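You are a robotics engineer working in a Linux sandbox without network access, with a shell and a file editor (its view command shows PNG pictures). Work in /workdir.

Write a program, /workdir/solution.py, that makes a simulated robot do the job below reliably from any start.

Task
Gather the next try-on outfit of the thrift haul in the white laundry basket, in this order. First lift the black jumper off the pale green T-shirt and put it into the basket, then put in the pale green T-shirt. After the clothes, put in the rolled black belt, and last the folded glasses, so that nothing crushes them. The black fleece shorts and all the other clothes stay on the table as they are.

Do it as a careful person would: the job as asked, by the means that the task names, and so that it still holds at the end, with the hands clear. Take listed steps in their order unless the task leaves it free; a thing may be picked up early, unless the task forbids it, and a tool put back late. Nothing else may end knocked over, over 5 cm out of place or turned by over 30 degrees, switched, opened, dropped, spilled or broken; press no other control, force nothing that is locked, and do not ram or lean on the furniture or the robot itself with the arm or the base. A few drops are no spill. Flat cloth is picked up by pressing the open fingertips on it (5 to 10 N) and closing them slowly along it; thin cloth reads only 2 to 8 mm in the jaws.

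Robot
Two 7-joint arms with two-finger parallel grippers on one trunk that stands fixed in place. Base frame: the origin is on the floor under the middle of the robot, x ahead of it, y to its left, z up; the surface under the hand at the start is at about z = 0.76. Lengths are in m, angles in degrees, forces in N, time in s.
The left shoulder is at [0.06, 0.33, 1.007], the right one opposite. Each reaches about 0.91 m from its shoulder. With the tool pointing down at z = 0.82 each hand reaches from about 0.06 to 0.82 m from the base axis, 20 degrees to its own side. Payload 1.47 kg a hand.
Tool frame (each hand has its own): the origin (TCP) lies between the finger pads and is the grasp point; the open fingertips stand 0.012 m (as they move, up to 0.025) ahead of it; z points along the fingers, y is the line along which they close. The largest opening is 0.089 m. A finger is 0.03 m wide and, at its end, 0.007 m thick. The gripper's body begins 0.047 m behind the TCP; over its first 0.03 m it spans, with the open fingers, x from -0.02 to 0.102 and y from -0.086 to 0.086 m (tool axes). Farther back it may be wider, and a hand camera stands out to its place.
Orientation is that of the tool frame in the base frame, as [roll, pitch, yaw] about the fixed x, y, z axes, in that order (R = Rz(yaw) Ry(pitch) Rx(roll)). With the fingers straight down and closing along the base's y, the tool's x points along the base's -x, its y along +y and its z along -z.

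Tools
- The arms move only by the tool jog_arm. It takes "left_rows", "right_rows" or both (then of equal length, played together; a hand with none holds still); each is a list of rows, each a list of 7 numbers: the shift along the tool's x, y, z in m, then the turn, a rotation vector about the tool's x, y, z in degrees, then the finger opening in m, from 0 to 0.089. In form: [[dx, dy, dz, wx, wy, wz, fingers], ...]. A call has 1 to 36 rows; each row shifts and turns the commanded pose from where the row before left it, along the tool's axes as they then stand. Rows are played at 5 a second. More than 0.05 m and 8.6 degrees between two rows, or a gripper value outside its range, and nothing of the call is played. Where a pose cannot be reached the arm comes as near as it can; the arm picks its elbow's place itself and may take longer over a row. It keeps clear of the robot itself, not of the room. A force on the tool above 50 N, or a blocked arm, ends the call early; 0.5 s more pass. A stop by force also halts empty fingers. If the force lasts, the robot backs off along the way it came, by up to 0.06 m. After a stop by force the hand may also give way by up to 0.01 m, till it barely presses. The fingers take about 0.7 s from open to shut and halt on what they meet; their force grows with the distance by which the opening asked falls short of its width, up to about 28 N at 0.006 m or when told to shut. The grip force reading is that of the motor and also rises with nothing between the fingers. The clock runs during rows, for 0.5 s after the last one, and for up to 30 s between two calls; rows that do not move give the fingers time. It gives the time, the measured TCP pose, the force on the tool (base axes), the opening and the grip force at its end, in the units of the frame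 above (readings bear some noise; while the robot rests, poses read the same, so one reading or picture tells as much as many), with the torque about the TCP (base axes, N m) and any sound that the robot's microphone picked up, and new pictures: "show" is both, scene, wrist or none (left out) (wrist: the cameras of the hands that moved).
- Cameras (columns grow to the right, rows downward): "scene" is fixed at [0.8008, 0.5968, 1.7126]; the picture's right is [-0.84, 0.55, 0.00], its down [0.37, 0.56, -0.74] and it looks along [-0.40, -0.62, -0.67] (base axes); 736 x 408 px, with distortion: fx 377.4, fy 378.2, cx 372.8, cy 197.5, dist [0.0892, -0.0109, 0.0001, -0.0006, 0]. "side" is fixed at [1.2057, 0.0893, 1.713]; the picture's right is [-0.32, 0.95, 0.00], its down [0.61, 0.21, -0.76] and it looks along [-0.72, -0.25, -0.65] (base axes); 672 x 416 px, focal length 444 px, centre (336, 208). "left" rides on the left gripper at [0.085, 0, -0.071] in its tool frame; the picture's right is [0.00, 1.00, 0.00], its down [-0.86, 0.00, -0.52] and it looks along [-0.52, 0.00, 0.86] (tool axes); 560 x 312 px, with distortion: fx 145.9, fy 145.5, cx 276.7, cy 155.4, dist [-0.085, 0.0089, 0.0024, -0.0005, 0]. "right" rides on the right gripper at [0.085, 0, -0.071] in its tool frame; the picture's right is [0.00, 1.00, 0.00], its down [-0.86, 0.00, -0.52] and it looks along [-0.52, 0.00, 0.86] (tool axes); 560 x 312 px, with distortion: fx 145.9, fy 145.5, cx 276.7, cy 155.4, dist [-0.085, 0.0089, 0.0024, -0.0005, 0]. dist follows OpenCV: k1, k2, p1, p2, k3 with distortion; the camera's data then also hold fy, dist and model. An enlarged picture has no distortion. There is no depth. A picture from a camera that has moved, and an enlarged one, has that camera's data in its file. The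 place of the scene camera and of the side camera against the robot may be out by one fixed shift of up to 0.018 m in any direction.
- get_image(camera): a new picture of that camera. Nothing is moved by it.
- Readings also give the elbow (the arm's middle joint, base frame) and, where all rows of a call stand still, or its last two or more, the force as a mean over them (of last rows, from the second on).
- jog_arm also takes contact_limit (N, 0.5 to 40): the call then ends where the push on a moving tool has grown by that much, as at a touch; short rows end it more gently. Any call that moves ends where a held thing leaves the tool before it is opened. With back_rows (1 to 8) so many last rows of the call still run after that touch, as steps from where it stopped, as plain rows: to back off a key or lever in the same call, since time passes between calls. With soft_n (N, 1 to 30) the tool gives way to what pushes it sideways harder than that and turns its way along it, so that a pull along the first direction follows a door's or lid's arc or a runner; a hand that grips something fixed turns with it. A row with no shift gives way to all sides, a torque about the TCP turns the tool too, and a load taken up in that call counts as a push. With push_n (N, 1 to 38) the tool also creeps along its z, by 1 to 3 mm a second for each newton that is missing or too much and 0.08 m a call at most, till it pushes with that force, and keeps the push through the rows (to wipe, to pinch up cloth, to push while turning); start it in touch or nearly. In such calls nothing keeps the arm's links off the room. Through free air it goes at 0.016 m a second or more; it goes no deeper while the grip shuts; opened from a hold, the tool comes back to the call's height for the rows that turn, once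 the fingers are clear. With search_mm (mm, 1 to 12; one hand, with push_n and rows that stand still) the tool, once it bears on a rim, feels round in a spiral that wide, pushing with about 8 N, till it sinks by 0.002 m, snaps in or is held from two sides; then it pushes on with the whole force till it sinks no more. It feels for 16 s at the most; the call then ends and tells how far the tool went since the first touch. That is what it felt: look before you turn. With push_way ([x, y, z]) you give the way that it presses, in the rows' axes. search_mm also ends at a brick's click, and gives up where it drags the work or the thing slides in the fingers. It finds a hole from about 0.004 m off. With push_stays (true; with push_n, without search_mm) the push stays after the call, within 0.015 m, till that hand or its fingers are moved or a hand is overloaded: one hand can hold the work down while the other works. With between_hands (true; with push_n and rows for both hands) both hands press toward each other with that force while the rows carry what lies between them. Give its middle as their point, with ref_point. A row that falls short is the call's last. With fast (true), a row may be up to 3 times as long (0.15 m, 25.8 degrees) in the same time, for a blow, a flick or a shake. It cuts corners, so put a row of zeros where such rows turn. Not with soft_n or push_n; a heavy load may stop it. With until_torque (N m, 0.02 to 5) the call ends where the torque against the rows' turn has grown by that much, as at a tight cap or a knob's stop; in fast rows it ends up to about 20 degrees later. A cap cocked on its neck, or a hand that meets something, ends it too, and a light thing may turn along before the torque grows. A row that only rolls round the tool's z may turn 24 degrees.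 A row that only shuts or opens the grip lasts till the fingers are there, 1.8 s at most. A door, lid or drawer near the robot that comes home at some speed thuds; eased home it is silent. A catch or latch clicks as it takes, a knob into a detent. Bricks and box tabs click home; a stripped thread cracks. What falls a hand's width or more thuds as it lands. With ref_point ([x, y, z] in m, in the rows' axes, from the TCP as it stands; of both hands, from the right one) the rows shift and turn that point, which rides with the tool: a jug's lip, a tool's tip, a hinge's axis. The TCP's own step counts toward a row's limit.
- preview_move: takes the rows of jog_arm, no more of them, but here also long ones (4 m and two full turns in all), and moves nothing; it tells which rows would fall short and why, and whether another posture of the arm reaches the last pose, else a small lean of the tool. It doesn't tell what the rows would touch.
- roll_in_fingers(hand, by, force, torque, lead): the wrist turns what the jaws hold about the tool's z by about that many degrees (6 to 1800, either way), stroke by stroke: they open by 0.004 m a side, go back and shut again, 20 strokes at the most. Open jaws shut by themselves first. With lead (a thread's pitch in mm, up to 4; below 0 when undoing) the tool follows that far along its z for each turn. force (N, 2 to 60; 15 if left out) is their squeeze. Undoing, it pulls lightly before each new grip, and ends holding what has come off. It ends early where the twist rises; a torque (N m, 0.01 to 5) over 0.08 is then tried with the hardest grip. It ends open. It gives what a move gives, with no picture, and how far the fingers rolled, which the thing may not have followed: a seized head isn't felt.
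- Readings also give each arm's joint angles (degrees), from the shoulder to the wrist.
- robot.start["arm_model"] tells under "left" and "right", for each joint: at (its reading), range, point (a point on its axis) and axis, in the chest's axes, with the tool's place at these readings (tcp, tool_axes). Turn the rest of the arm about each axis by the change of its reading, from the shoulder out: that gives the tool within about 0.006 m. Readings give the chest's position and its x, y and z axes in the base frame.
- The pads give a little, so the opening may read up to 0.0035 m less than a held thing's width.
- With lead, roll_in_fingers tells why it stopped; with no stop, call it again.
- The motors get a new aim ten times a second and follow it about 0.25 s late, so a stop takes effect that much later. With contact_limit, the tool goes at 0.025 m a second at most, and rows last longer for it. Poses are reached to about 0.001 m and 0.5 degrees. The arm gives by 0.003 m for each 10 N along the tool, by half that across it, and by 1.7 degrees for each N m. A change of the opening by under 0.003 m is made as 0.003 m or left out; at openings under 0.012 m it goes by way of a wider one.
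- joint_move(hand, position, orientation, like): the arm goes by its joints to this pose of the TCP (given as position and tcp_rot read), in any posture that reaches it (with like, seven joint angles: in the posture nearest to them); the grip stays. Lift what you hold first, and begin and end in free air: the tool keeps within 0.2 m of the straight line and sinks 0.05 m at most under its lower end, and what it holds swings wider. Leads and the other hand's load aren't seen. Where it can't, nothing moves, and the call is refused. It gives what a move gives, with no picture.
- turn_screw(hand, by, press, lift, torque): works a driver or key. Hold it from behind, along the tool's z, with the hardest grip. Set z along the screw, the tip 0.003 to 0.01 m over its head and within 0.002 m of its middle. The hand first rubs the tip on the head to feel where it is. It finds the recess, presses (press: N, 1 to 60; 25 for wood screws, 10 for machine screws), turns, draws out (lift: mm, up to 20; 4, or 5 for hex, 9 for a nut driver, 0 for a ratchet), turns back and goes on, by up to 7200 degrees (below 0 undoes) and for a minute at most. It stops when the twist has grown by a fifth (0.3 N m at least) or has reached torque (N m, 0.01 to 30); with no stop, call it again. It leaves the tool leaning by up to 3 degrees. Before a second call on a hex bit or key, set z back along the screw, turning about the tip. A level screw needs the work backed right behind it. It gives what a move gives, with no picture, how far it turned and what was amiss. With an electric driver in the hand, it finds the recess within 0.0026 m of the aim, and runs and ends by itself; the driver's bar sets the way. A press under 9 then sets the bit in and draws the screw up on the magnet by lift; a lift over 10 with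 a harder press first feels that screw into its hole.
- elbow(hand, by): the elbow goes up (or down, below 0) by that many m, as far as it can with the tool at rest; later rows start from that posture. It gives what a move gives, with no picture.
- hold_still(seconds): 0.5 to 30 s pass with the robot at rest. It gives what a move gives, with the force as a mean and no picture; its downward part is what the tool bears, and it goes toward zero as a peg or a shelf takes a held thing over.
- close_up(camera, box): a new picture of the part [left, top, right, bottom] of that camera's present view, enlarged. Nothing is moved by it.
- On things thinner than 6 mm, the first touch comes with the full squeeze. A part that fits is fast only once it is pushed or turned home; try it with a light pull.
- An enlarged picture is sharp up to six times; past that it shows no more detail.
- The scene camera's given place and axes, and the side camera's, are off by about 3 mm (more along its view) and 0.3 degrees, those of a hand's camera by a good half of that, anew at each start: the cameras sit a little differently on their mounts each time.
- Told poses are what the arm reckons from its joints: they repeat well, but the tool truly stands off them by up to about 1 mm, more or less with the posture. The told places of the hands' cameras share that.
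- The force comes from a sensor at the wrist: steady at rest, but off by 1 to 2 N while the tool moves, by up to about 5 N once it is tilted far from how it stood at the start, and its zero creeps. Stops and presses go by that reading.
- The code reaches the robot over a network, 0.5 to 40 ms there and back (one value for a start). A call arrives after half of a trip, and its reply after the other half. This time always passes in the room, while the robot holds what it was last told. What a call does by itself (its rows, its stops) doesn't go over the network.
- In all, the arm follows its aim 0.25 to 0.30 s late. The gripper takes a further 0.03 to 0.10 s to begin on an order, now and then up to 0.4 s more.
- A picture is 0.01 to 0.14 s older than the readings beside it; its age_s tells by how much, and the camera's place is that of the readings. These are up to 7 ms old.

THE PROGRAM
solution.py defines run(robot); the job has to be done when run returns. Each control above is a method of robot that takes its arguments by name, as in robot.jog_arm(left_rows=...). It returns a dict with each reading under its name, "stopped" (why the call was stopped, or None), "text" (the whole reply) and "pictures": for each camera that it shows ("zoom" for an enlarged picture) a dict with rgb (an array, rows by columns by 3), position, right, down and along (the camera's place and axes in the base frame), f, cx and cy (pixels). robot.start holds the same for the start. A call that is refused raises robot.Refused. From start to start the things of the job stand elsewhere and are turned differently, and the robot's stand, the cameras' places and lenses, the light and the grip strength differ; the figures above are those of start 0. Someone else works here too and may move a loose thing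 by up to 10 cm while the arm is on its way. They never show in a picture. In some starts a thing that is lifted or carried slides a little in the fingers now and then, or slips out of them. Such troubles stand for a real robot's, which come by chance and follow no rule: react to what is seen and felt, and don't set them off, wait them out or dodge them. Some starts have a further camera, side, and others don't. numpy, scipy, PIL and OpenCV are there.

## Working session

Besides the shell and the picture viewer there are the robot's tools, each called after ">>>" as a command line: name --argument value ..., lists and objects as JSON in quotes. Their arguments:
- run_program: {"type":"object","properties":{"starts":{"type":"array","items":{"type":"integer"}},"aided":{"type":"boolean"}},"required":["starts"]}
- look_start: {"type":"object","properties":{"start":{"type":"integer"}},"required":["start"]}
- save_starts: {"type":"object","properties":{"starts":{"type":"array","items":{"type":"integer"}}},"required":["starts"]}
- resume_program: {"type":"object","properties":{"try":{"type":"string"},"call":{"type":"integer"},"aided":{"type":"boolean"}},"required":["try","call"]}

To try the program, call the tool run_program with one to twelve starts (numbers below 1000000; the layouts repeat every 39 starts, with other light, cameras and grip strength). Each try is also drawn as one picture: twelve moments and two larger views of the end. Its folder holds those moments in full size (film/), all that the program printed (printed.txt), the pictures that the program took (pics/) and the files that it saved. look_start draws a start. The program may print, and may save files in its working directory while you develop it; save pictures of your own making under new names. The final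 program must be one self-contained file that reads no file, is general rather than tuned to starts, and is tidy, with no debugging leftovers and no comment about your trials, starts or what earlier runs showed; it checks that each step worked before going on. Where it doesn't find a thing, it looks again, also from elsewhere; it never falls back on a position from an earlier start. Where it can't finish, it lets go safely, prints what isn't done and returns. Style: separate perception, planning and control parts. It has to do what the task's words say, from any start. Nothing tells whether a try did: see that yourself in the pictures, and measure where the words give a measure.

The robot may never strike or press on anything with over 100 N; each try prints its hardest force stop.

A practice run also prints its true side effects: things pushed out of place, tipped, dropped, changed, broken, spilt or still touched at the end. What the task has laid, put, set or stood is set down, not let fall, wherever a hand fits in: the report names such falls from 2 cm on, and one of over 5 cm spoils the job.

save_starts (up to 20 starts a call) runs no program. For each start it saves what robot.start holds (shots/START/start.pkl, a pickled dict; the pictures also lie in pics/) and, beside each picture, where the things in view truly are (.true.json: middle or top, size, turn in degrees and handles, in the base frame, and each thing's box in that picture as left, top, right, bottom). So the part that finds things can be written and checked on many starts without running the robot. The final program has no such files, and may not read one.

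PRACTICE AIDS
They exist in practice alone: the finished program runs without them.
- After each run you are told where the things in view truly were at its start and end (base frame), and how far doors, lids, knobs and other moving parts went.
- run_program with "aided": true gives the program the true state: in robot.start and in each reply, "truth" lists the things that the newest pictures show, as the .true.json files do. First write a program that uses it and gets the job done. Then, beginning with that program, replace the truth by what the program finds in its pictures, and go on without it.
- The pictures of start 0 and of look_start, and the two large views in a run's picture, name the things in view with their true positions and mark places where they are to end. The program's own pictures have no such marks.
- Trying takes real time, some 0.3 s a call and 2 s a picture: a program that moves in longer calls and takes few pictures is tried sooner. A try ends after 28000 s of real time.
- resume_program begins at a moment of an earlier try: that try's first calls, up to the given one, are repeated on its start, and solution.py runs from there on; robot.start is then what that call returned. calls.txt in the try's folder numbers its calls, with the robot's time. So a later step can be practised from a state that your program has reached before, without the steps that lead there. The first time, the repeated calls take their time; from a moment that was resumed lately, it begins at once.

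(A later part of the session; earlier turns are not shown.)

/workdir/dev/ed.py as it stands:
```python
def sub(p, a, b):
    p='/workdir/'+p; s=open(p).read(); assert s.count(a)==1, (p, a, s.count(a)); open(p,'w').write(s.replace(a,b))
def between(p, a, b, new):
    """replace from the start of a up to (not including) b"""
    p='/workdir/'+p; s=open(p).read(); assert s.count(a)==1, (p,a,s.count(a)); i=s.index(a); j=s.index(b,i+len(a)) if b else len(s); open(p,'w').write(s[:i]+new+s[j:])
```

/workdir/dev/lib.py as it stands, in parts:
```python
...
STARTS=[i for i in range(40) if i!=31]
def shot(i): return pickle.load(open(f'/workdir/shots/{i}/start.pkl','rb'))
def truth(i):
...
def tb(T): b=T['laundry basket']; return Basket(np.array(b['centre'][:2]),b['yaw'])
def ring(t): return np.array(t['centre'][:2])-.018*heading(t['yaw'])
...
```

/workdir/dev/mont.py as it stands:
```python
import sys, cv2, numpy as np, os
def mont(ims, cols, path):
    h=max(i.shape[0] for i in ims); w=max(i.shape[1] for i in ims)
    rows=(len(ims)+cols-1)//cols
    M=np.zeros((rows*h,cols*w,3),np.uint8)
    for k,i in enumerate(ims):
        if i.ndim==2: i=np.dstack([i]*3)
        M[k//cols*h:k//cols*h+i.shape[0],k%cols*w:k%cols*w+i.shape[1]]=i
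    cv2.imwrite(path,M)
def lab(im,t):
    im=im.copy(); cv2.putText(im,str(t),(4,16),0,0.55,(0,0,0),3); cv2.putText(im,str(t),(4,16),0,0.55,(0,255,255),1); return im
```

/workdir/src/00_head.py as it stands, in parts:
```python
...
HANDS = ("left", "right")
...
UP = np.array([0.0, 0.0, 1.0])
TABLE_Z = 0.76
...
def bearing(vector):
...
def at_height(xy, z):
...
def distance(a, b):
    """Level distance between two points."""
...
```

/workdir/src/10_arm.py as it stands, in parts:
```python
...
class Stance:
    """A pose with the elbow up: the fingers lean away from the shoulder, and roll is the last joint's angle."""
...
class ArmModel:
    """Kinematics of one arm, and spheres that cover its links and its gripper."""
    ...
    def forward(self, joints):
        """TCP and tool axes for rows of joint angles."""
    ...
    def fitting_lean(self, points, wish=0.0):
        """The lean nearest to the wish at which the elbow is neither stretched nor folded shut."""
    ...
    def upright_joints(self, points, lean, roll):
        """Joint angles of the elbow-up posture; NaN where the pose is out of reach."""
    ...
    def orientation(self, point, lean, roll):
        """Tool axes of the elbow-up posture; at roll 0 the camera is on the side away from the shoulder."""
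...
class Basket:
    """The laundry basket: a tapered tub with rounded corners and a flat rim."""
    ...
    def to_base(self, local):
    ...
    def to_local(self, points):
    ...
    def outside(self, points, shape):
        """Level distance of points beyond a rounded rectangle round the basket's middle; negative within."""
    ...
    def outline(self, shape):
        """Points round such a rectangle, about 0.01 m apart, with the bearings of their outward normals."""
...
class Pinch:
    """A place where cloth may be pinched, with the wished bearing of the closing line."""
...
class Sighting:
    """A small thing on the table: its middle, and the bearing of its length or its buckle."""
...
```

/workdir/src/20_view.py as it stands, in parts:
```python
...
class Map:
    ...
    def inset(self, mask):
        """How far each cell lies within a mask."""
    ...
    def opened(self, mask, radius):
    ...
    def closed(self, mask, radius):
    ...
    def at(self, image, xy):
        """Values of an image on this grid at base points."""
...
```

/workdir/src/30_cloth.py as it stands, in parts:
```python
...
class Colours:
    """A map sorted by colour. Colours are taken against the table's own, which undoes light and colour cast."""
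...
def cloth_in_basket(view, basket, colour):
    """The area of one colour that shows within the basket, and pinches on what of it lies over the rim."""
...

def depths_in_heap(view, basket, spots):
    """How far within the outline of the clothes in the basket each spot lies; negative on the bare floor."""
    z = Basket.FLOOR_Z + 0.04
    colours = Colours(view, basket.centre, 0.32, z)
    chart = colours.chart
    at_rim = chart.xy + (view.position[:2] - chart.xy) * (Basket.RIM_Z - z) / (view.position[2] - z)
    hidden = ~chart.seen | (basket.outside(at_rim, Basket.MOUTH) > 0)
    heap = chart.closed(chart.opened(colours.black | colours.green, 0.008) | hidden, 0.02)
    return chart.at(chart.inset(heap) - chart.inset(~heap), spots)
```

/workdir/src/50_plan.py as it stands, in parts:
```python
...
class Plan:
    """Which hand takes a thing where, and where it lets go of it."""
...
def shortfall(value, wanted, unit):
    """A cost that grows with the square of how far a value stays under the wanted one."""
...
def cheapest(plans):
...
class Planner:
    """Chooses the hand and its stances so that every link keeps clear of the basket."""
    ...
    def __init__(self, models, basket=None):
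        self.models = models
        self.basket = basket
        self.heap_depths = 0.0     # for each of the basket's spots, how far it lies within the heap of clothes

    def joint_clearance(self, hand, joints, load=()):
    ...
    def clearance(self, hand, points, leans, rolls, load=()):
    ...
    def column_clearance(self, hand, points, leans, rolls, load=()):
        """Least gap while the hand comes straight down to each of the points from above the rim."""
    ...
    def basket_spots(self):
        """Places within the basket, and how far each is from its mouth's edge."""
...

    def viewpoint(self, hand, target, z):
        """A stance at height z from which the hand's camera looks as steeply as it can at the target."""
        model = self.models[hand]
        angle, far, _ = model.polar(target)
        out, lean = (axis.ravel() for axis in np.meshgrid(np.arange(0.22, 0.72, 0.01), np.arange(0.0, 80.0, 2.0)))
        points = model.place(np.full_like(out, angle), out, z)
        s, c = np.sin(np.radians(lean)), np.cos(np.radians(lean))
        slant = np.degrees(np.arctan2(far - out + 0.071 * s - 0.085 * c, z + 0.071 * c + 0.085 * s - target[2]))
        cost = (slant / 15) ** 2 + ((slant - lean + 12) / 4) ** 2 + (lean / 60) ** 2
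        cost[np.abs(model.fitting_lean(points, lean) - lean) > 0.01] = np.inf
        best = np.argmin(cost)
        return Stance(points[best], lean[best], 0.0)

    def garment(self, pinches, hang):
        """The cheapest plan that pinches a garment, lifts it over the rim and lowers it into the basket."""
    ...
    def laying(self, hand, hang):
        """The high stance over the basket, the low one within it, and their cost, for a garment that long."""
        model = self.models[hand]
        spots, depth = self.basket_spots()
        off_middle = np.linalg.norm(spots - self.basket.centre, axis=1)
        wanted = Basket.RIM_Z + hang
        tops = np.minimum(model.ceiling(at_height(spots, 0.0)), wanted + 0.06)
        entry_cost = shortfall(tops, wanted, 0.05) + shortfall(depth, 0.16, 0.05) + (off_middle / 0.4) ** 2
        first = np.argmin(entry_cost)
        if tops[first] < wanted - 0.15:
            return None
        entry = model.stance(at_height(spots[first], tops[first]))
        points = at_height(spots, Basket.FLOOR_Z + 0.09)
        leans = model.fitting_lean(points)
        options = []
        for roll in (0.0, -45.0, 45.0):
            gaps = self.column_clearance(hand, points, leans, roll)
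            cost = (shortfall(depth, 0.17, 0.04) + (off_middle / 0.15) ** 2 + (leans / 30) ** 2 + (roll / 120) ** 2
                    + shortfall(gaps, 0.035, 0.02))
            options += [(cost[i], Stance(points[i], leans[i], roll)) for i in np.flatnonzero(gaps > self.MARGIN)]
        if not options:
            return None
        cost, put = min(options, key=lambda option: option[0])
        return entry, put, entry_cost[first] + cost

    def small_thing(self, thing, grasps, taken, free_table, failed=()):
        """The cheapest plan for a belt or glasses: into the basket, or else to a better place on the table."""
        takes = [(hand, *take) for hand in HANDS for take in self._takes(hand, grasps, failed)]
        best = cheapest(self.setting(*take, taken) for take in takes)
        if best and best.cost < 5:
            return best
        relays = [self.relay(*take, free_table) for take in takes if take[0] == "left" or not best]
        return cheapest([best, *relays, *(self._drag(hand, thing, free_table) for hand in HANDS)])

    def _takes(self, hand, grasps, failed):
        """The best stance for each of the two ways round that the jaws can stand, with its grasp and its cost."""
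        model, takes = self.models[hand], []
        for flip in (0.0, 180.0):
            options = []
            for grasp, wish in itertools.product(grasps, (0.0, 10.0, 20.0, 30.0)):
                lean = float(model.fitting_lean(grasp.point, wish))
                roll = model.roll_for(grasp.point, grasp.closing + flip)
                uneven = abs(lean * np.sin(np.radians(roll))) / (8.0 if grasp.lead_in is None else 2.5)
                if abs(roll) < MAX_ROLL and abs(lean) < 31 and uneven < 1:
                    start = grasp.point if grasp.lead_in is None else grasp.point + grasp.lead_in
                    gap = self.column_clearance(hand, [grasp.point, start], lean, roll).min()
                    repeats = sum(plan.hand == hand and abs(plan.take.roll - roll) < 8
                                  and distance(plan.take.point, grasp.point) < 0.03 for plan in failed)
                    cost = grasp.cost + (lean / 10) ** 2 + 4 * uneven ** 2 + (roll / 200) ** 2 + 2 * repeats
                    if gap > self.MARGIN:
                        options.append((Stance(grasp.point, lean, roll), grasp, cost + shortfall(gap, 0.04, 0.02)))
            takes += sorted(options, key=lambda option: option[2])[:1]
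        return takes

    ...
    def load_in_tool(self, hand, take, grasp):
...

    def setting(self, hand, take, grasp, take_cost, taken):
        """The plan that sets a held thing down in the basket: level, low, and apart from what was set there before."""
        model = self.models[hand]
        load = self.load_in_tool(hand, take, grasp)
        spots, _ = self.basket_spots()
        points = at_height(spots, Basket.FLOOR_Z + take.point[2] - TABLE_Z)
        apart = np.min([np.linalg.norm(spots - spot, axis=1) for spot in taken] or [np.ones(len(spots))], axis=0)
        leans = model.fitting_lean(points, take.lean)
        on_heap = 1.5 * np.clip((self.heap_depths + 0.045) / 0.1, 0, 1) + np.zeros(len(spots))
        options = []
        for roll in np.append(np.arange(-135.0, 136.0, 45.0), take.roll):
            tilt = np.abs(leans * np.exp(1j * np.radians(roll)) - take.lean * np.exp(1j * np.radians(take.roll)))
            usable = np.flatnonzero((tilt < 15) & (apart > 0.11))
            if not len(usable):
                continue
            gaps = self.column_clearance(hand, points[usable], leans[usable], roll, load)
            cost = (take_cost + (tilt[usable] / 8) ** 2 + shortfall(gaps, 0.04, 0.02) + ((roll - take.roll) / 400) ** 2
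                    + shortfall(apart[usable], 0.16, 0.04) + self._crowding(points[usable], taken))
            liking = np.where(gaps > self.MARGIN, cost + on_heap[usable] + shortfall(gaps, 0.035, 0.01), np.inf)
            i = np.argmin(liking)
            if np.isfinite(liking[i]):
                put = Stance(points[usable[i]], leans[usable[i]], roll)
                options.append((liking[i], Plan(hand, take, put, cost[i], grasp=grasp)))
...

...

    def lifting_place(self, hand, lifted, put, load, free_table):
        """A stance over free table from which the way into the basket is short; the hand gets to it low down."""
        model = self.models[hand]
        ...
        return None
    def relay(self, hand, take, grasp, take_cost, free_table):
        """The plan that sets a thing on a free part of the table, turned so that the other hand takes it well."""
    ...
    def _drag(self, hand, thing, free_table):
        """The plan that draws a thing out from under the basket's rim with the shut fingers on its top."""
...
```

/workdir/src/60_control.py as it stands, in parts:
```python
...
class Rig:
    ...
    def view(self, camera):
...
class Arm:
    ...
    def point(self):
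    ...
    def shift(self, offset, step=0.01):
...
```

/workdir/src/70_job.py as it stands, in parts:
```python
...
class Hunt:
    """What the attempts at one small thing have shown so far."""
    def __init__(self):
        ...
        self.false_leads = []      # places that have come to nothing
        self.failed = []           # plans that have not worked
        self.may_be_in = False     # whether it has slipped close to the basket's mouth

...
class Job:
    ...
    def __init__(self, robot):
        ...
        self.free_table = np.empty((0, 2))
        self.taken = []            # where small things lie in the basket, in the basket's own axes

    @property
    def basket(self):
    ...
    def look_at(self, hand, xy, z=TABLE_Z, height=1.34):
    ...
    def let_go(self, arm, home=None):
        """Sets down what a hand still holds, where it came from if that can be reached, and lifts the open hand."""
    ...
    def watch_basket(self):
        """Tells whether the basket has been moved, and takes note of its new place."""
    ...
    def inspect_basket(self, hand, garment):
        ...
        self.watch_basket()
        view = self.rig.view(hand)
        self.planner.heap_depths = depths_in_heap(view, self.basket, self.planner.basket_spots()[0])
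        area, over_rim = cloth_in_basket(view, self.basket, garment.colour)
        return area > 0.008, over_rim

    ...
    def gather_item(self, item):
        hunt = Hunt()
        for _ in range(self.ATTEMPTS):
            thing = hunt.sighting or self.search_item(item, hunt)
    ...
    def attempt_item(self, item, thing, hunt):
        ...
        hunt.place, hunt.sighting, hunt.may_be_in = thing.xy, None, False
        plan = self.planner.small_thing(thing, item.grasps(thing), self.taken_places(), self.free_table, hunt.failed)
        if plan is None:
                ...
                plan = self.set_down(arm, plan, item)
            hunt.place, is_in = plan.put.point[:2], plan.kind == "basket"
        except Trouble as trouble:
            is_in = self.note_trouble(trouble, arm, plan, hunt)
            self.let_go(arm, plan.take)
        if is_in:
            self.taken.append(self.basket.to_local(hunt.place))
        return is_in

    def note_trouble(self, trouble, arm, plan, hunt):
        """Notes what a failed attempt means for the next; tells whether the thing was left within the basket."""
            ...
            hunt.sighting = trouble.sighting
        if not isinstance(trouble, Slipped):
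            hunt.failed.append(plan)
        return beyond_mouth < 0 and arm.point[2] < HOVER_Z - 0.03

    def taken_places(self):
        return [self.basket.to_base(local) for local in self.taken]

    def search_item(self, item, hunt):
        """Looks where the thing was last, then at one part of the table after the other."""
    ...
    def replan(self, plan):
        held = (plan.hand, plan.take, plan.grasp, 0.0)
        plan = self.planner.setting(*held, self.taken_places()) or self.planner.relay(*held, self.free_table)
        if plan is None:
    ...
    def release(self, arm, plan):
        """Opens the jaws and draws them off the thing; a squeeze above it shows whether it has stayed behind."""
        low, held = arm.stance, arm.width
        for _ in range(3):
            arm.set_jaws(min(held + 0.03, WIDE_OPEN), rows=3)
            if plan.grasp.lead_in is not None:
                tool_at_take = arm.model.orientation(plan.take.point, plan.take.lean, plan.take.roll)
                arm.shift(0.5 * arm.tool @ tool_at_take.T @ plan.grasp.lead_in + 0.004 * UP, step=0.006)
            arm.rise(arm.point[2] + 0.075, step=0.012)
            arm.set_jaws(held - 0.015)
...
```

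View /workdir/out/a.png

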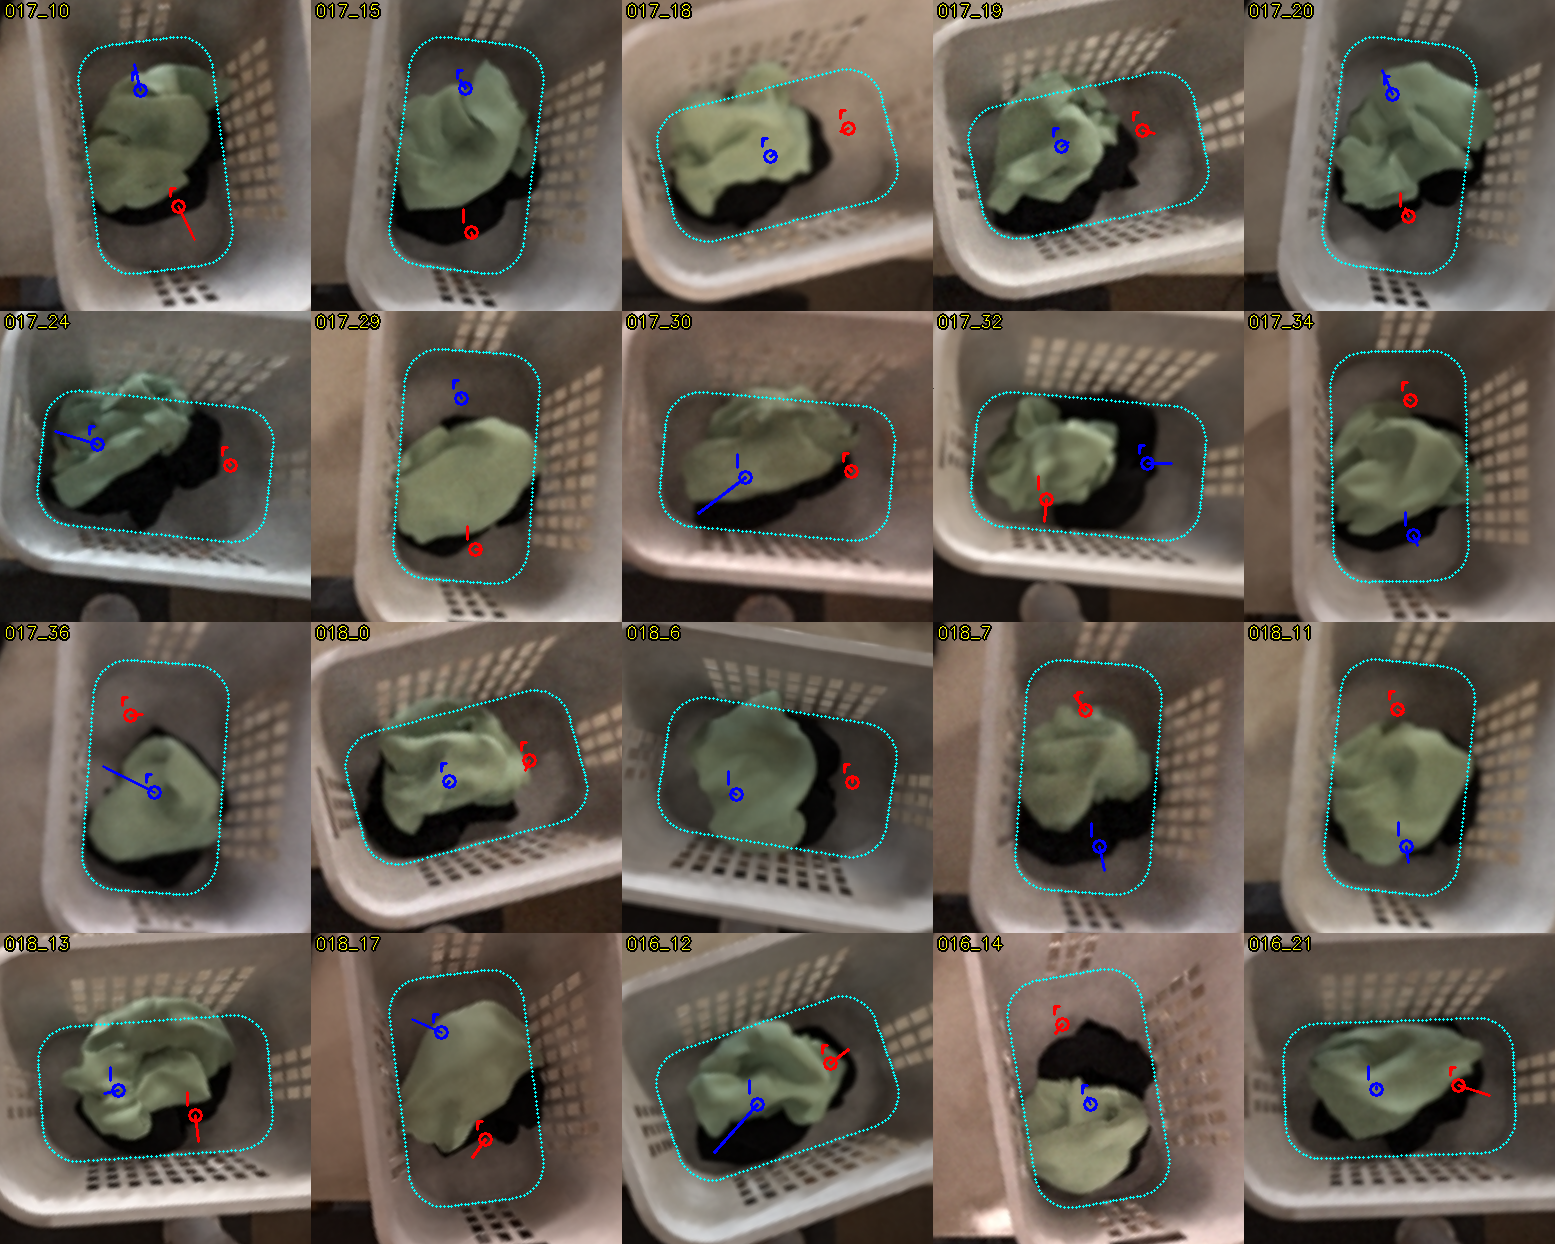

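```bash
cd /workdir && cp -r src /workdir/out/src_v018 && python - <<'E'
import sys; sys.path.insert(0,'dev')
from ed import *
between('src/30_cloth.py','def depths_in_heap',None,'''class Contents:
    """The outline of what lies in the basket."""

    def __init__(self, view, basket):
        z = Basket.FLOOR_Z + 0.04
        colours = Colours(view, basket.centre, 0.32, z)
        self.basket, self.chart = basket, colours.chart
        chart, eye = self.chart, view.position
        at_rim = chart.xy + (eye[:2] - chart.xy) * (Basket.RIM_Z - z) / (eye[2] - z)
        hidden = ~chart.seen | (basket.outside(at_rim, Basket.MOUTH) > 0)
        filled = chart.opened(colours.black | colours.green, 0.008) & (basket.outside(chart.xy, Basket.FLOOR) < 0.02)
        filled = chart.closed(filled | hidden, 0.012)
        self.depths = chart.inset(filled) - chart.inset(~filled)

    def depth(self, local):
        """How far points, given in the basket's own axes, lie within it; negative on the bare floor."""
        return self.chart.at(self.depths, self.basket.to_base(local))
''')
sub('src/50_plan.py',"        self.heap_depths = 0.0     # for each of the basket's spots, how far it lies within the heap of clothes\n","        self.contents = None\n")
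sub('src/50_plan.py','''    def viewpoint(self''','''    def place_for_clothes(self):
        """The clothes go to the end nearer the left shoulder, which leaves bare floor at the other."""
        ends = self.basket.to_base([[-0.085, 0.0], [0.085, 0.0]])
        return min(ends, key=lambda end: distance(end, self.models["left"].shoulder))

    def viewpoint(self''')
sub('src/50_plan.py',"off_middle = np.linalg.norm(spots - self.basket.centre, axis=1)","astray = np.linalg.norm(spots - self.place_for_clothes(), axis=1)")
sub('src/50_plan.py',"(off_middle / 0.4) ** 2","(astray / 0.2) ** 2")
sub('src/50_plan.py',"(off_middle / 0.15) ** 2","(astray / 0.1) ** 2")
between('src/50_plan.py','    def small_thing(','    def _takes(','''    def small_thing(self, thing, grasps, free_table, earlier=()):
        """The cheapest plan for a belt or glasses: into the basket, or else to a better place on the table."""
        takes = [(hand, *take) for hand in HANDS for take in self._takes(hand, grasps, earlier)]
        best = cheapest(self.setting(*take) for take in takes)
        if best and best.cost < 4:
            return best
        relays = [self.relay(*take, free_table) for take in takes if take[0] == "left" or not best]
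        detour = cheapest(relays + [self._drag(hand, thing, free_table) for hand in HANDS])
        if detour:
            detour.cost += 4 * sum(plan.kind != "basket" for plan in earlier)
        return cheapest([best, detour])

''')
sub('src/50_plan.py',"def _takes(self, hand, grasps, failed)","def _takes(self, hand, grasps, earlier)")
sub('src/50_plan.py',"for plan in failed)","for plan in earlier)")
between('src/50_plan.py','    def setting(','    def lifting_place(','''    def setting(self, hand, take, grasp, take_cost):
        """The plan that sets a held thing down in the basket: level, and on bare floor as far as there is room."""
        model = self.models[hand]
        load = self.load_in_tool(hand, take, grasp)
        backing = self.backing_in_tool(hand, take, grasp)
        spots = at_height(self.basket_spots()[0], Basket.FLOOR_Z + take.point[2] - TABLE_Z)
        plans = []
        for roll in np.append(np.arange(-140.0, 141.0, 20.0), take.roll):
            leans = model.fitting_lean(spots, take.lean)
            tilts = np.abs(leans * np.exp(1j * np.radians(roll)) - take.lean * np.exp(1j * np.radians(take.roll)))
            usable = (tilts < 15) & (self.clearance(hand, spots, leans, roll, load) > self.MARGIN)
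            if not usable.any():
                continue
            points, leans, tilts = spots[usable], leans[usable], tilts[usable]
            tools = model.forward(model.upright_joints(points, leans, roll))[1]
            gaps = self.column_clearance(hand, points, leans, roll, load)
            if backing.any():
                gaps = np.minimum(gaps, self.column_clearance(hand, points + tools @ backing, leans, roll))
            overlap = np.max([self.contents.depth(self.basket.to_local(points + tools @ centre)) + radius
                              for centre, radius in load], axis=0)
            cost = (take_cost + (tilts / 8) ** 2 + ((roll - take.roll) / 400) ** 2 + shortfall(gaps, 0.035, 0.014)
                    + 6 * np.clip(overlap / 0.1, 0, 1) ** 2 + 8 * np.clip(overlap + 0.1, 0, 0.2))
            i = np.argmin(np.where(gaps > self.MARGIN, cost, np.inf))
            if gaps[i] > self.MARGIN:
                plans.append(Plan(hand, take, Stance(points[i], leans[i], roll), cost[i], grasp=grasp))
        return cheapest(plans)

''')
sub('src/50_plan.py','''    def setting(self''','''    def backing_in_tool(self, hand, take, grasp):
        """The shift that frees the open jaws from a thing that fits them closely."""
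        if grasp.lead_in is None:
            return np.zeros(3)
        return 0.5 * self.models[hand].orientation(take.point, take.lean, take.roll).T @ grasp.lead_in

    def setting(self''')
sub('src/70_job.py',"        self.taken = []            # where small things lie in the basket, in the basket's own axes\n","")
sub('src/70_job.py',"        self.failed = []           # plans that have not worked\n","        self.plans = []            # plans that are not to be repeated lightly\n")
sub('src/70_job.py','''        view = self.rig.view(hand)
        self.planner.heap_depths = depths_in_heap(view, self.basket, self.planner.basket_spots()[0])
        area, over_rim = cloth_in_basket(view, self.basket, garment.colour)
''','''        area, over_rim = cloth_in_basket(self.rig.view(hand), self.basket, garment.colour)
''')
sub('src/70_job.py','''        hunt = Hunt()
        for _''','''        self.look_at("right", self.basket.centre, Basket.RIM_Z, 1.40)
        self.watch_basket()
        self.planner.contents = Contents(self.rig.view("right"), self.basket)
        hunt = Hunt()
        for _''')
sub('src/70_job.py',"item.grasps(thing), self.taken_places(), self.free_table, hunt.failed)","item.grasps(thing), self.free_table, hunt.plans)")
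sub('src/70_job.py','''            hunt.place, is_in = plan.put.point[:2], plan.kind == "basket"
        except Trouble as trouble:
            is_in = self.note_trouble(trouble, arm, plan, hunt)
            self.let_go(arm, plan.take)
        if is_in:
            self.taken.append(self.basket.to_local(hunt.place))
        return is_in
''','''        except Trouble as trouble:
            is_in = self.note_trouble(trouble, arm, plan, hunt)
            self.let_go(arm, plan.take)
            return is_in
        hunt.place = plan.put.point[:2]
        hunt.plans.append(plan)
        return plan.kind == "basket"
''')
sub('src/70_job.py','''        if not isinstance(trouble, Slipped):
            hunt.failed.append(plan)
''','''        elif not isinstance(trouble, Slipped):
            hunt.plans.append(plan)
''')
between('src/70_job.py','    def taken_places','    def search_item','')
sub('src/70_job.py',"self.planner.setting(*held, self.taken_places())","self.planner.setting(*held)")
sub('src/70_job.py','''            if plan.grasp.lead_in is not None:
                tool_at_take = arm.model.orientation(plan.take.point, plan.take.lean, plan.take.roll)
                arm.shift(0.5 * arm.tool @ tool_at_take.T @ plan.grasp.lead_in + 0.004 * UP, step=0.006)
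''','''            if backing.any():
                arm.shift(arm.tool @ backing + 0.004 * UP, step=0.006)
''')
sub('src/70_job.py','''        low, held = arm.stance, arm.width
''','''        low, held = arm.stance, arm.width
        backing = self.planner.backing_in_tool(arm.hand, plan.take, plan.grasp)
''')
E
cat dev/plan_test.py
```

```text
import sys,time; sys.path.insert(0,'/workdir/dev')
from lib import *
rng=np.random.default_rng(0); bad=0; tot=0
for i in STARTS:
    s=shot(i); T=truth(i); models={h:ArmModel(h,s) for h in HANDS}; P=Planner(models,tb(T))
    c0=np.array(T['black jumper']['centre'][:2]); free=np.mgrid[-.25:.02:.02, -.12:.15:.02].reshape(2, -1).T + c0
    taken=[]; o=[]
    for name in ('rolled belt','folded glasses'):
        t=T[name]; xy=ring(t) if 'belt' in name else np.array(t['centre'][:2]); G=grasps_of_belt if 'belt' in name else grasps_of_glasses
        t0=time.time(); p=P.small_thing(Sighting(xy),G(Sighting(xy,t['yaw'])),taken,free); dt=time.time()-t0
        o.append('%s%s %.1f l%.0f'%(p.hand[0],{'basket':'','relay':'>','drag':'D'}[p.kind],p.cost,p.take.lean) if p else 'NONE')
        if 'belt' in name:
            o.append('rim %.2f'%P.basket.outside(xy,Basket.RIM))
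            if len(sys.argv)>1:
                f=0
                for a in range(0,360,60):
                    q=xy+.09*heading(a)
                    if q[0]<c0[0]-.39 or P.basket.outside(q,Basket.FLOOR)<.07: continue
                    tot+=1; f+=P.small_thing(Sighting(q),G(Sighting(q,t['yaw'])),taken,free) is None
                o.append('f%d'%f); bad+=f
        if p and p.kind=='basket': taken.append(p.put.point[:2])
    print(i,' '.join(o),end=' | ')
print(dt,bad,tot)
```

```bash
cd /workdir && python - <<'E'
import sys; sys.path.insert(0,'dev')
from ed import *
sub('src/50_plan.py',"free_table, earlier=()):","free_table, failed=(), detours=0):")
sub('src/50_plan.py',"self._takes(hand, grasps, earlier)","self._takes(hand, grasps, failed)")
sub('src/50_plan.py',"def _takes(self, hand, grasps, earlier)","def _takes(self, hand, grasps, failed)")
sub('src/50_plan.py',"for plan in earlier)\n                    cost","for plan in failed)\n                    cost")
sub('src/50_plan.py',"""4 * sum(plan.kind != "basket" for plan in earlier)""","4 * detours")
sub('src/70_job.py',"        self.plans = []            # plans that are not to be repeated lightly\n","        self.failed = []           # plans that have not worked\n        self.detours = 0           # how often it has been brought to another place on the table\n")
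sub('src/70_job.py',"self.free_table, hunt.plans)","self.free_table, hunt.failed, hunt.detours)")
sub('src/70_job.py',"        hunt.plans.append(plan)\n        return plan","        hunt.detours += plan.kind != \"basket\"\n        return plan")
sub('src/70_job.py','''        elif not isinstance(trouble, Slipped):
            hunt.plans.append(plan)
''','''        if not isinstance(trouble, Slipped):
            hunt.failed.append(plan)
''')
E
cat > dev/plan_test.py <<'E'
"""plans every layout with a synthetic heap; draws the basket's contents"""
import sys,time; sys.path.insert(0,'/workdir/dev')
from lib import *
class Fake:
    def __init__(s): s.discs=[]
    def depth(s,l): return np.max([r-np.linalg.norm(l-c,axis=-1) for c,r in s.discs],axis=0)
ims=[]
for i in (STARTS if len(sys.argv)<2 else map(int,sys.argv[1:])):
    s=shot(i); T=truth(i); models={h:ArmModel(h,s) for h in HANDS}; P=Planner(models,tb(T)); B=P.basket
    c0=np.array(T['black jumper']['centre'][:2]); free=np.mgrid[-.25:.02:.02, -.12:.15:.02].reshape(2, -1).T + c0
    free=free[B.outside(free,Basket.RIM)>.1]
    g=P.garment([Pinch(at_height(c0,.8),90.)],.55); P.contents=Fake()
    hc=B.to_local(.6*g.put.point+.4*g.entry.point); hc[1]*=.5; P.contents.discs.append((hc,.145))
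    o=['%s e%s p%s c%.1f'%(g.hand[0],np.round(100*B.to_local(g.entry.point)).astype(int),np.round(100*B.to_local(g.put.point)).astype(int),g.cost)]
    im=np.full((170,250,3),255,'u1'); px=lambda l:(int(125+500*l[0]),int(85-500*l[1]))
    cv2.polylines(im,[np.array([px(B.to_local(p)) for p in B.outline(Basket.FLOOR)[0]])],True,(0,0,0)); cv2.circle(im,px(hc),72,(0,150,0),1)
    for name in ('rolled belt','folded glasses'):
        t=T[name]; xy=ring(t) if 'belt' in name else np.array(t['centre'][:2]); G=grasps_of_belt if 'belt' in name else grasps_of_glasses
        th=Sighting(xy,t['yaw']); txt=''
        for d in range(4):
            t0=time.time(); p=P.small_thing(th,G(th),free,(),d); dt=time.time()-t0
            txt+='%s%s%.1f '%(p.hand[0],{'basket':'','relay':'>','drag':'D'}[p.kind],p.cost) if p else 'NONE'
            if not p or p.kind=='basket': break
            m=models[p.hand]; turn=0 if p.kind=='drag' else bearing((m.orientation(p.put.point,p.put.lean,p.put.roll)@m.orientation(p.take.point,p.take.lean,p.take.roll).T)[:,0])
            th=Sighting(p.put.point[:2],th.angle+turn)
        if p and p.kind=='basket':
            m=models[p.hand]; R=m.orientation(p.put.point,p.put.lean,p.put.roll); L=[(B.to_local(p.put.point+R@c),r) for c,r in P.load_in_tool(p.hand,p.take,p.grasp)]
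            txt+='ov%.0f'%(100*max(P.contents.depth(c)+r for c,r in L))
            for c,r in L: cv2.circle(im,px(c),int(500*r),(0,0,255) if 'belt' in name else (255,0,0),1)
            P.contents.discs+=L
        o.append(txt)
    print(i,' | '.join(o),'%.1fs'%dt,flush=True); ims.append(lab(im,str(i)))
mont(ims,7,'/workdir/out/a.png')
E
timeout 570 python dev/plan_test.py
```

```text
0 l e[10  1] p[9 0] c0.0 | l>4.2 r0.5 ov-4 | l>4.0 r1.0 ov1 0.5s
1 r e[-9  0] p[-9  0] c0.0 | r0.6 ov-4 | r1.0 ov1 0.8sTraceback (most recent call last):
  File "/workdir/dev/plan_test.py", line 13, in <module>
    hc=B.to_local(.6*g.put.point+.4*g.entry.point); hc[1]*=.5; P.contents.discs.append((hc,.145))
                     ^^^^^
AttributeError: 'NoneType' object has no attribute 'put'
```

View /workdir/out/a.png

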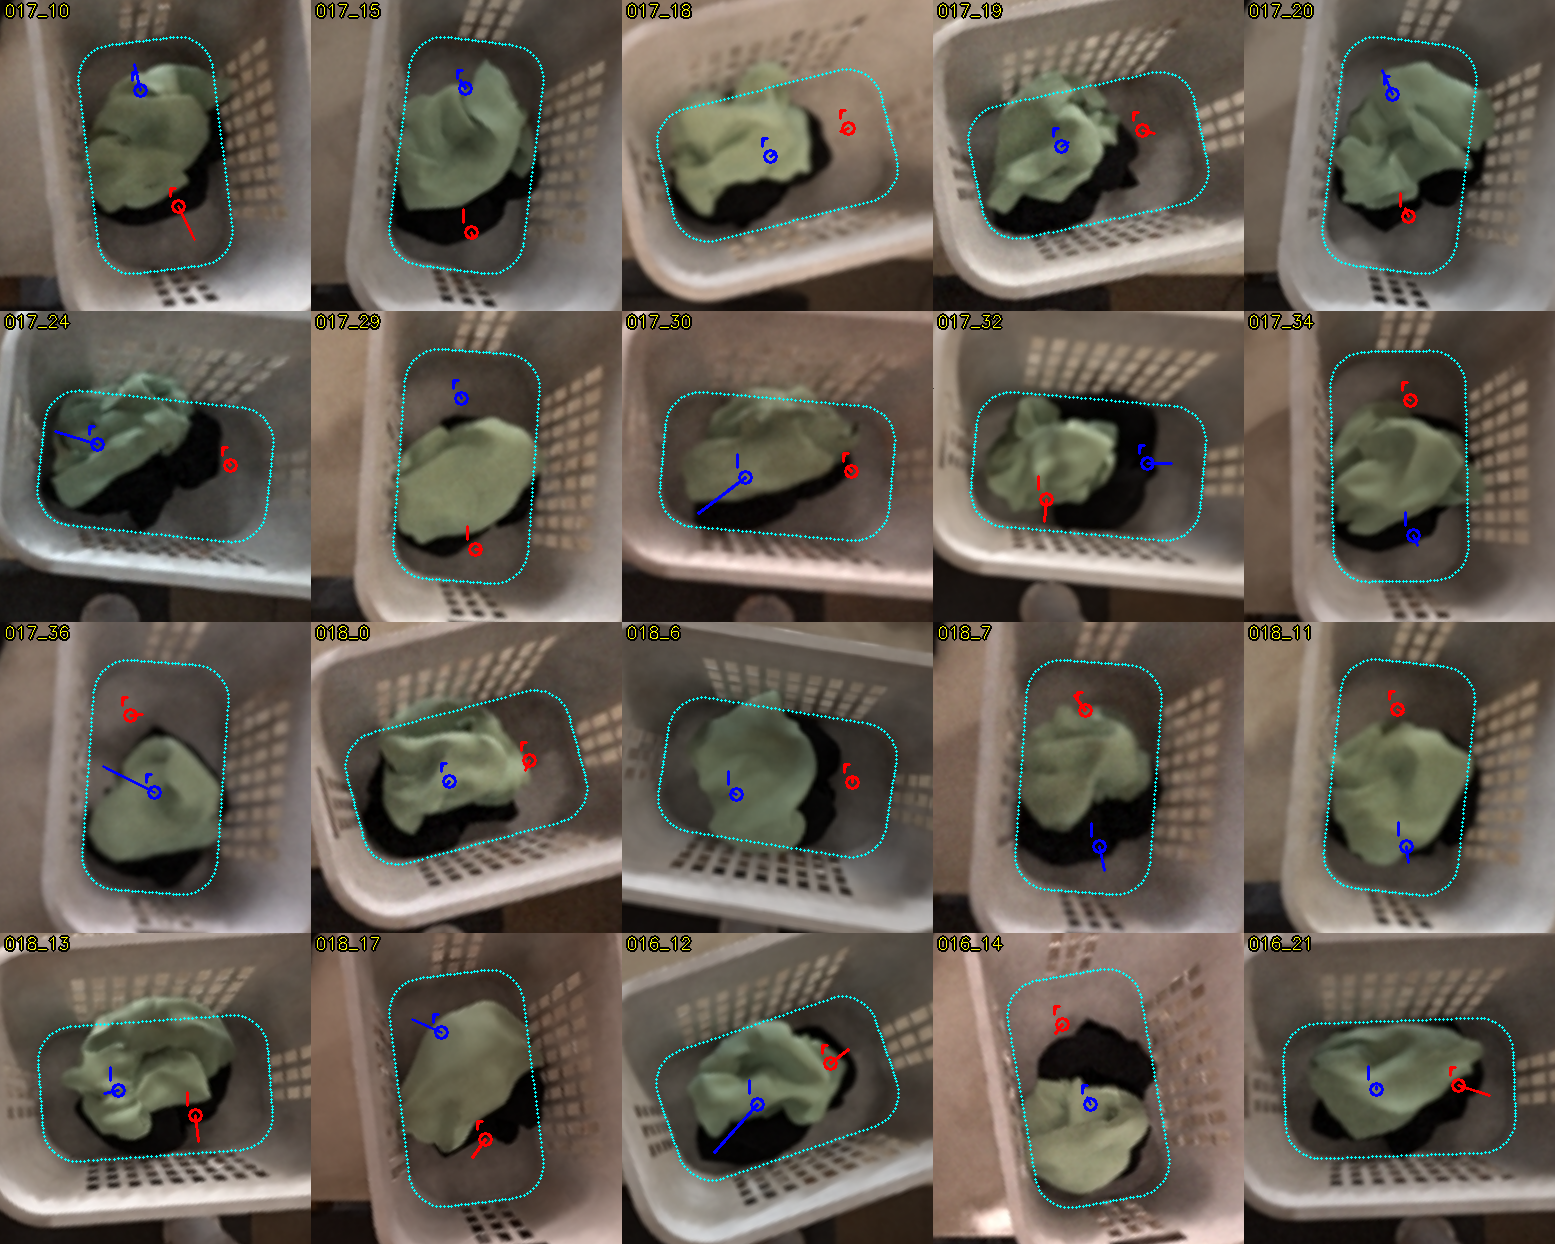

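```bash
cd /workdir && python - <<'E'
import sys; sys.path.insert(0,'dev')
from ed import *
sub('dev/plan_test.py',"g=P.garment([Pinch(at_height(c0,.8),90.)],.55)","g=P.garment([Pinch(at_height(c0+d,.8),90.,(np.hypot(*d)/.05)**2) for d in np.mgrid[-.08:.05:.02,-.08:.03:.02].reshape(2,-1).T],.55)")
E
timeout 570 python dev/plan_test.py
```

```text
0 l e[10  1] p[9 0] c0.0 | l>4.2 r0.5 ov-4 | l>4.0 r1.0 ov1 0.5s
1 r e[-9  0] p[-9  0] c0.0 | r0.6 ov-4 | r1.0 ov1 0.7s
2 r e[9 0] p[9 0] c3.2 | r0.9 ov-2 | l>4.1 r1.3 ov2 0.4s
3 r e[-9  0] p[-9  0] c1.0 | r1.3 ov-2 | l>4.1 r1.3 ov2 0.5s
4 l e[-12  -3] p[-9  0] c0.4 | r0.5 ov-5 | l>4.1 r1.0 ov1 0.5s
5 l e[14  3] p[10  0] c0.7 | r0.3 ov-6 | l>4.0 r0.8 ov-0 0.4s
6 r e[-9  0] p[-9  0] c0.0 | l>5.1 r0.6 ov-4 | l>4.2 r0.9 ov1 0.6s
7 l e[ 9 -1] p[9 0] c0.0 | r0.6 ov-4 | l>4.3 r1.0 ov1 0.7s
8 r e[9 0] p[9 0] c0.9 | r0.8 ov-2 | l>4.0 r1.3 ov2 0.4s
9 r e[-9  0] p[-9  0] c0.9 | r0.6 ov-4 | r1.0 ov1 0.5s
10 l e[-9  0] p[-9  0] c0.0 | r0.6 ov-4 | l>4.0 r1.0 ov1 0.8s
11 l e[-10   1] p[-9  0] c0.1 | r0.7 ov-4 | l>4.1 r1.0 ov1 0.6s
12 l e[-9  0] p[-9  0] c0.0 | r0.8 ov-2 | l>4.4 r1.3 ov2 0.8s
13 l e[-9  0] p[-9  0] c0.0 | lD7.7 l1.6 ov2 | l2.0 ov4 0.7s
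14 l e[14 -4] p[10 -1] c0.8 | r0.3 ov-7 | l>4.1 r0.8 ov-0 0.5s
15 l e[-9  2] p[-9  0] c0.0 | l>4.0 r0.5 ov-4 | l>4.0 r1.0 ov1 0.7s
16 l e[-12  -1] p[-9  0] c0.1 | lD7.3 r1.5 ov0 | r1.7 ov3 0.8s
17 l e[9 0] p[9 0] c0.0 | r0.6 ov-4 | r3.0 ov2 0.7s
18 l e[12  1] p[9 0] c0.2 | r1.3 ov-5 | r1.1 ov1 0.7s
19 l e[-12  -3] p[-9  0] c0.4 | r1.2 ov-5 | r2.6 ov2 0.7s
20 l e[-9  0] p[-9  0] c0.0 | r1.3 ov-4 | r1.0 ov1 0.9s
21 l e[9 0] p[9 0] c0.0 | r0.9 ov-2 | l1.6 ov2 0.7s
22 l e[-14  -5] p[-11  -2] c1.0 | l>4.5 r0.4 ov-6 | l>4.0 r0.8 ov-0 0.5s
23 r e[-9  0] p[-9  0] c0.2 | r0.8 ov-4 | r0.9 ov1 0.6s
24 l e[12  3] p[9 0] c0.3 | l>4.0 r0.6 ov-3 | r2.5 ov1 0.4s
25 l e[10 -3] p[9 0] c0.2 | r0.7 ov-4 | r0.9 ov1 0.9s
26 r e[-9  0] p[-9  0] c0.8 | r1.2 ov0 | r1.9 ov3 0.4s
27 l e[10  1] p[9 0] c0.0 | lD7.3 r0.8 ov-3 | l>4.1 r1.1 ov2 0.6s
28 r e[9 0] p[9 0] c0.0 | r0.8 ov-2 | r1.4 ov2 0.7s
29 l e[10 -2] p[9 0] c0.0 | r0.5 ov-4 | l>4.1 r1.0 ov1 0.7s
30 l e[9 0] p[9 0] c0.0 | r0.5 ov-4 | l>4.1 r0.9 ov1 0.8s
32 l e[12  1] p[9 0] c0.1 | l>4.0 r0.6 ov-3 | l>4.0 r1.0 ov1 0.6s
33 l e[10 -2] p[9 0] c0.0 | r0.7 ov-4 | r1.0 ov1 0.7s
34 l e[ 9 -2] p[9 0] c0.0 | r0.6 ov-4 | l>4.1 r1.0 ov1 0.7s
35 l e[12 -3] p[9 0] c0.5 | l>4.2 r0.6 ov-3 | l>4.1 r1.0 ov1 0.5s
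36 l e[12 -3] p[9 0] c0.3 | r0.6 ov-5 | l>4.2 r0.9 ov1 0.5s
37 r e[-9  0] p[-9  0] c0.0 | r0.7 ov-2 | r1.2 ov2 0.4s
38 r e[-9  0] p[-9  0] c3.0 | r2.5 ov3 | l>4.1 r2.5 ov4 0.4s
39 l e[10  1] p[9 0] c0.0 | l>4.3 r0.6 ov-4 | l>4.0 r0.9 ov1 0.4s
```

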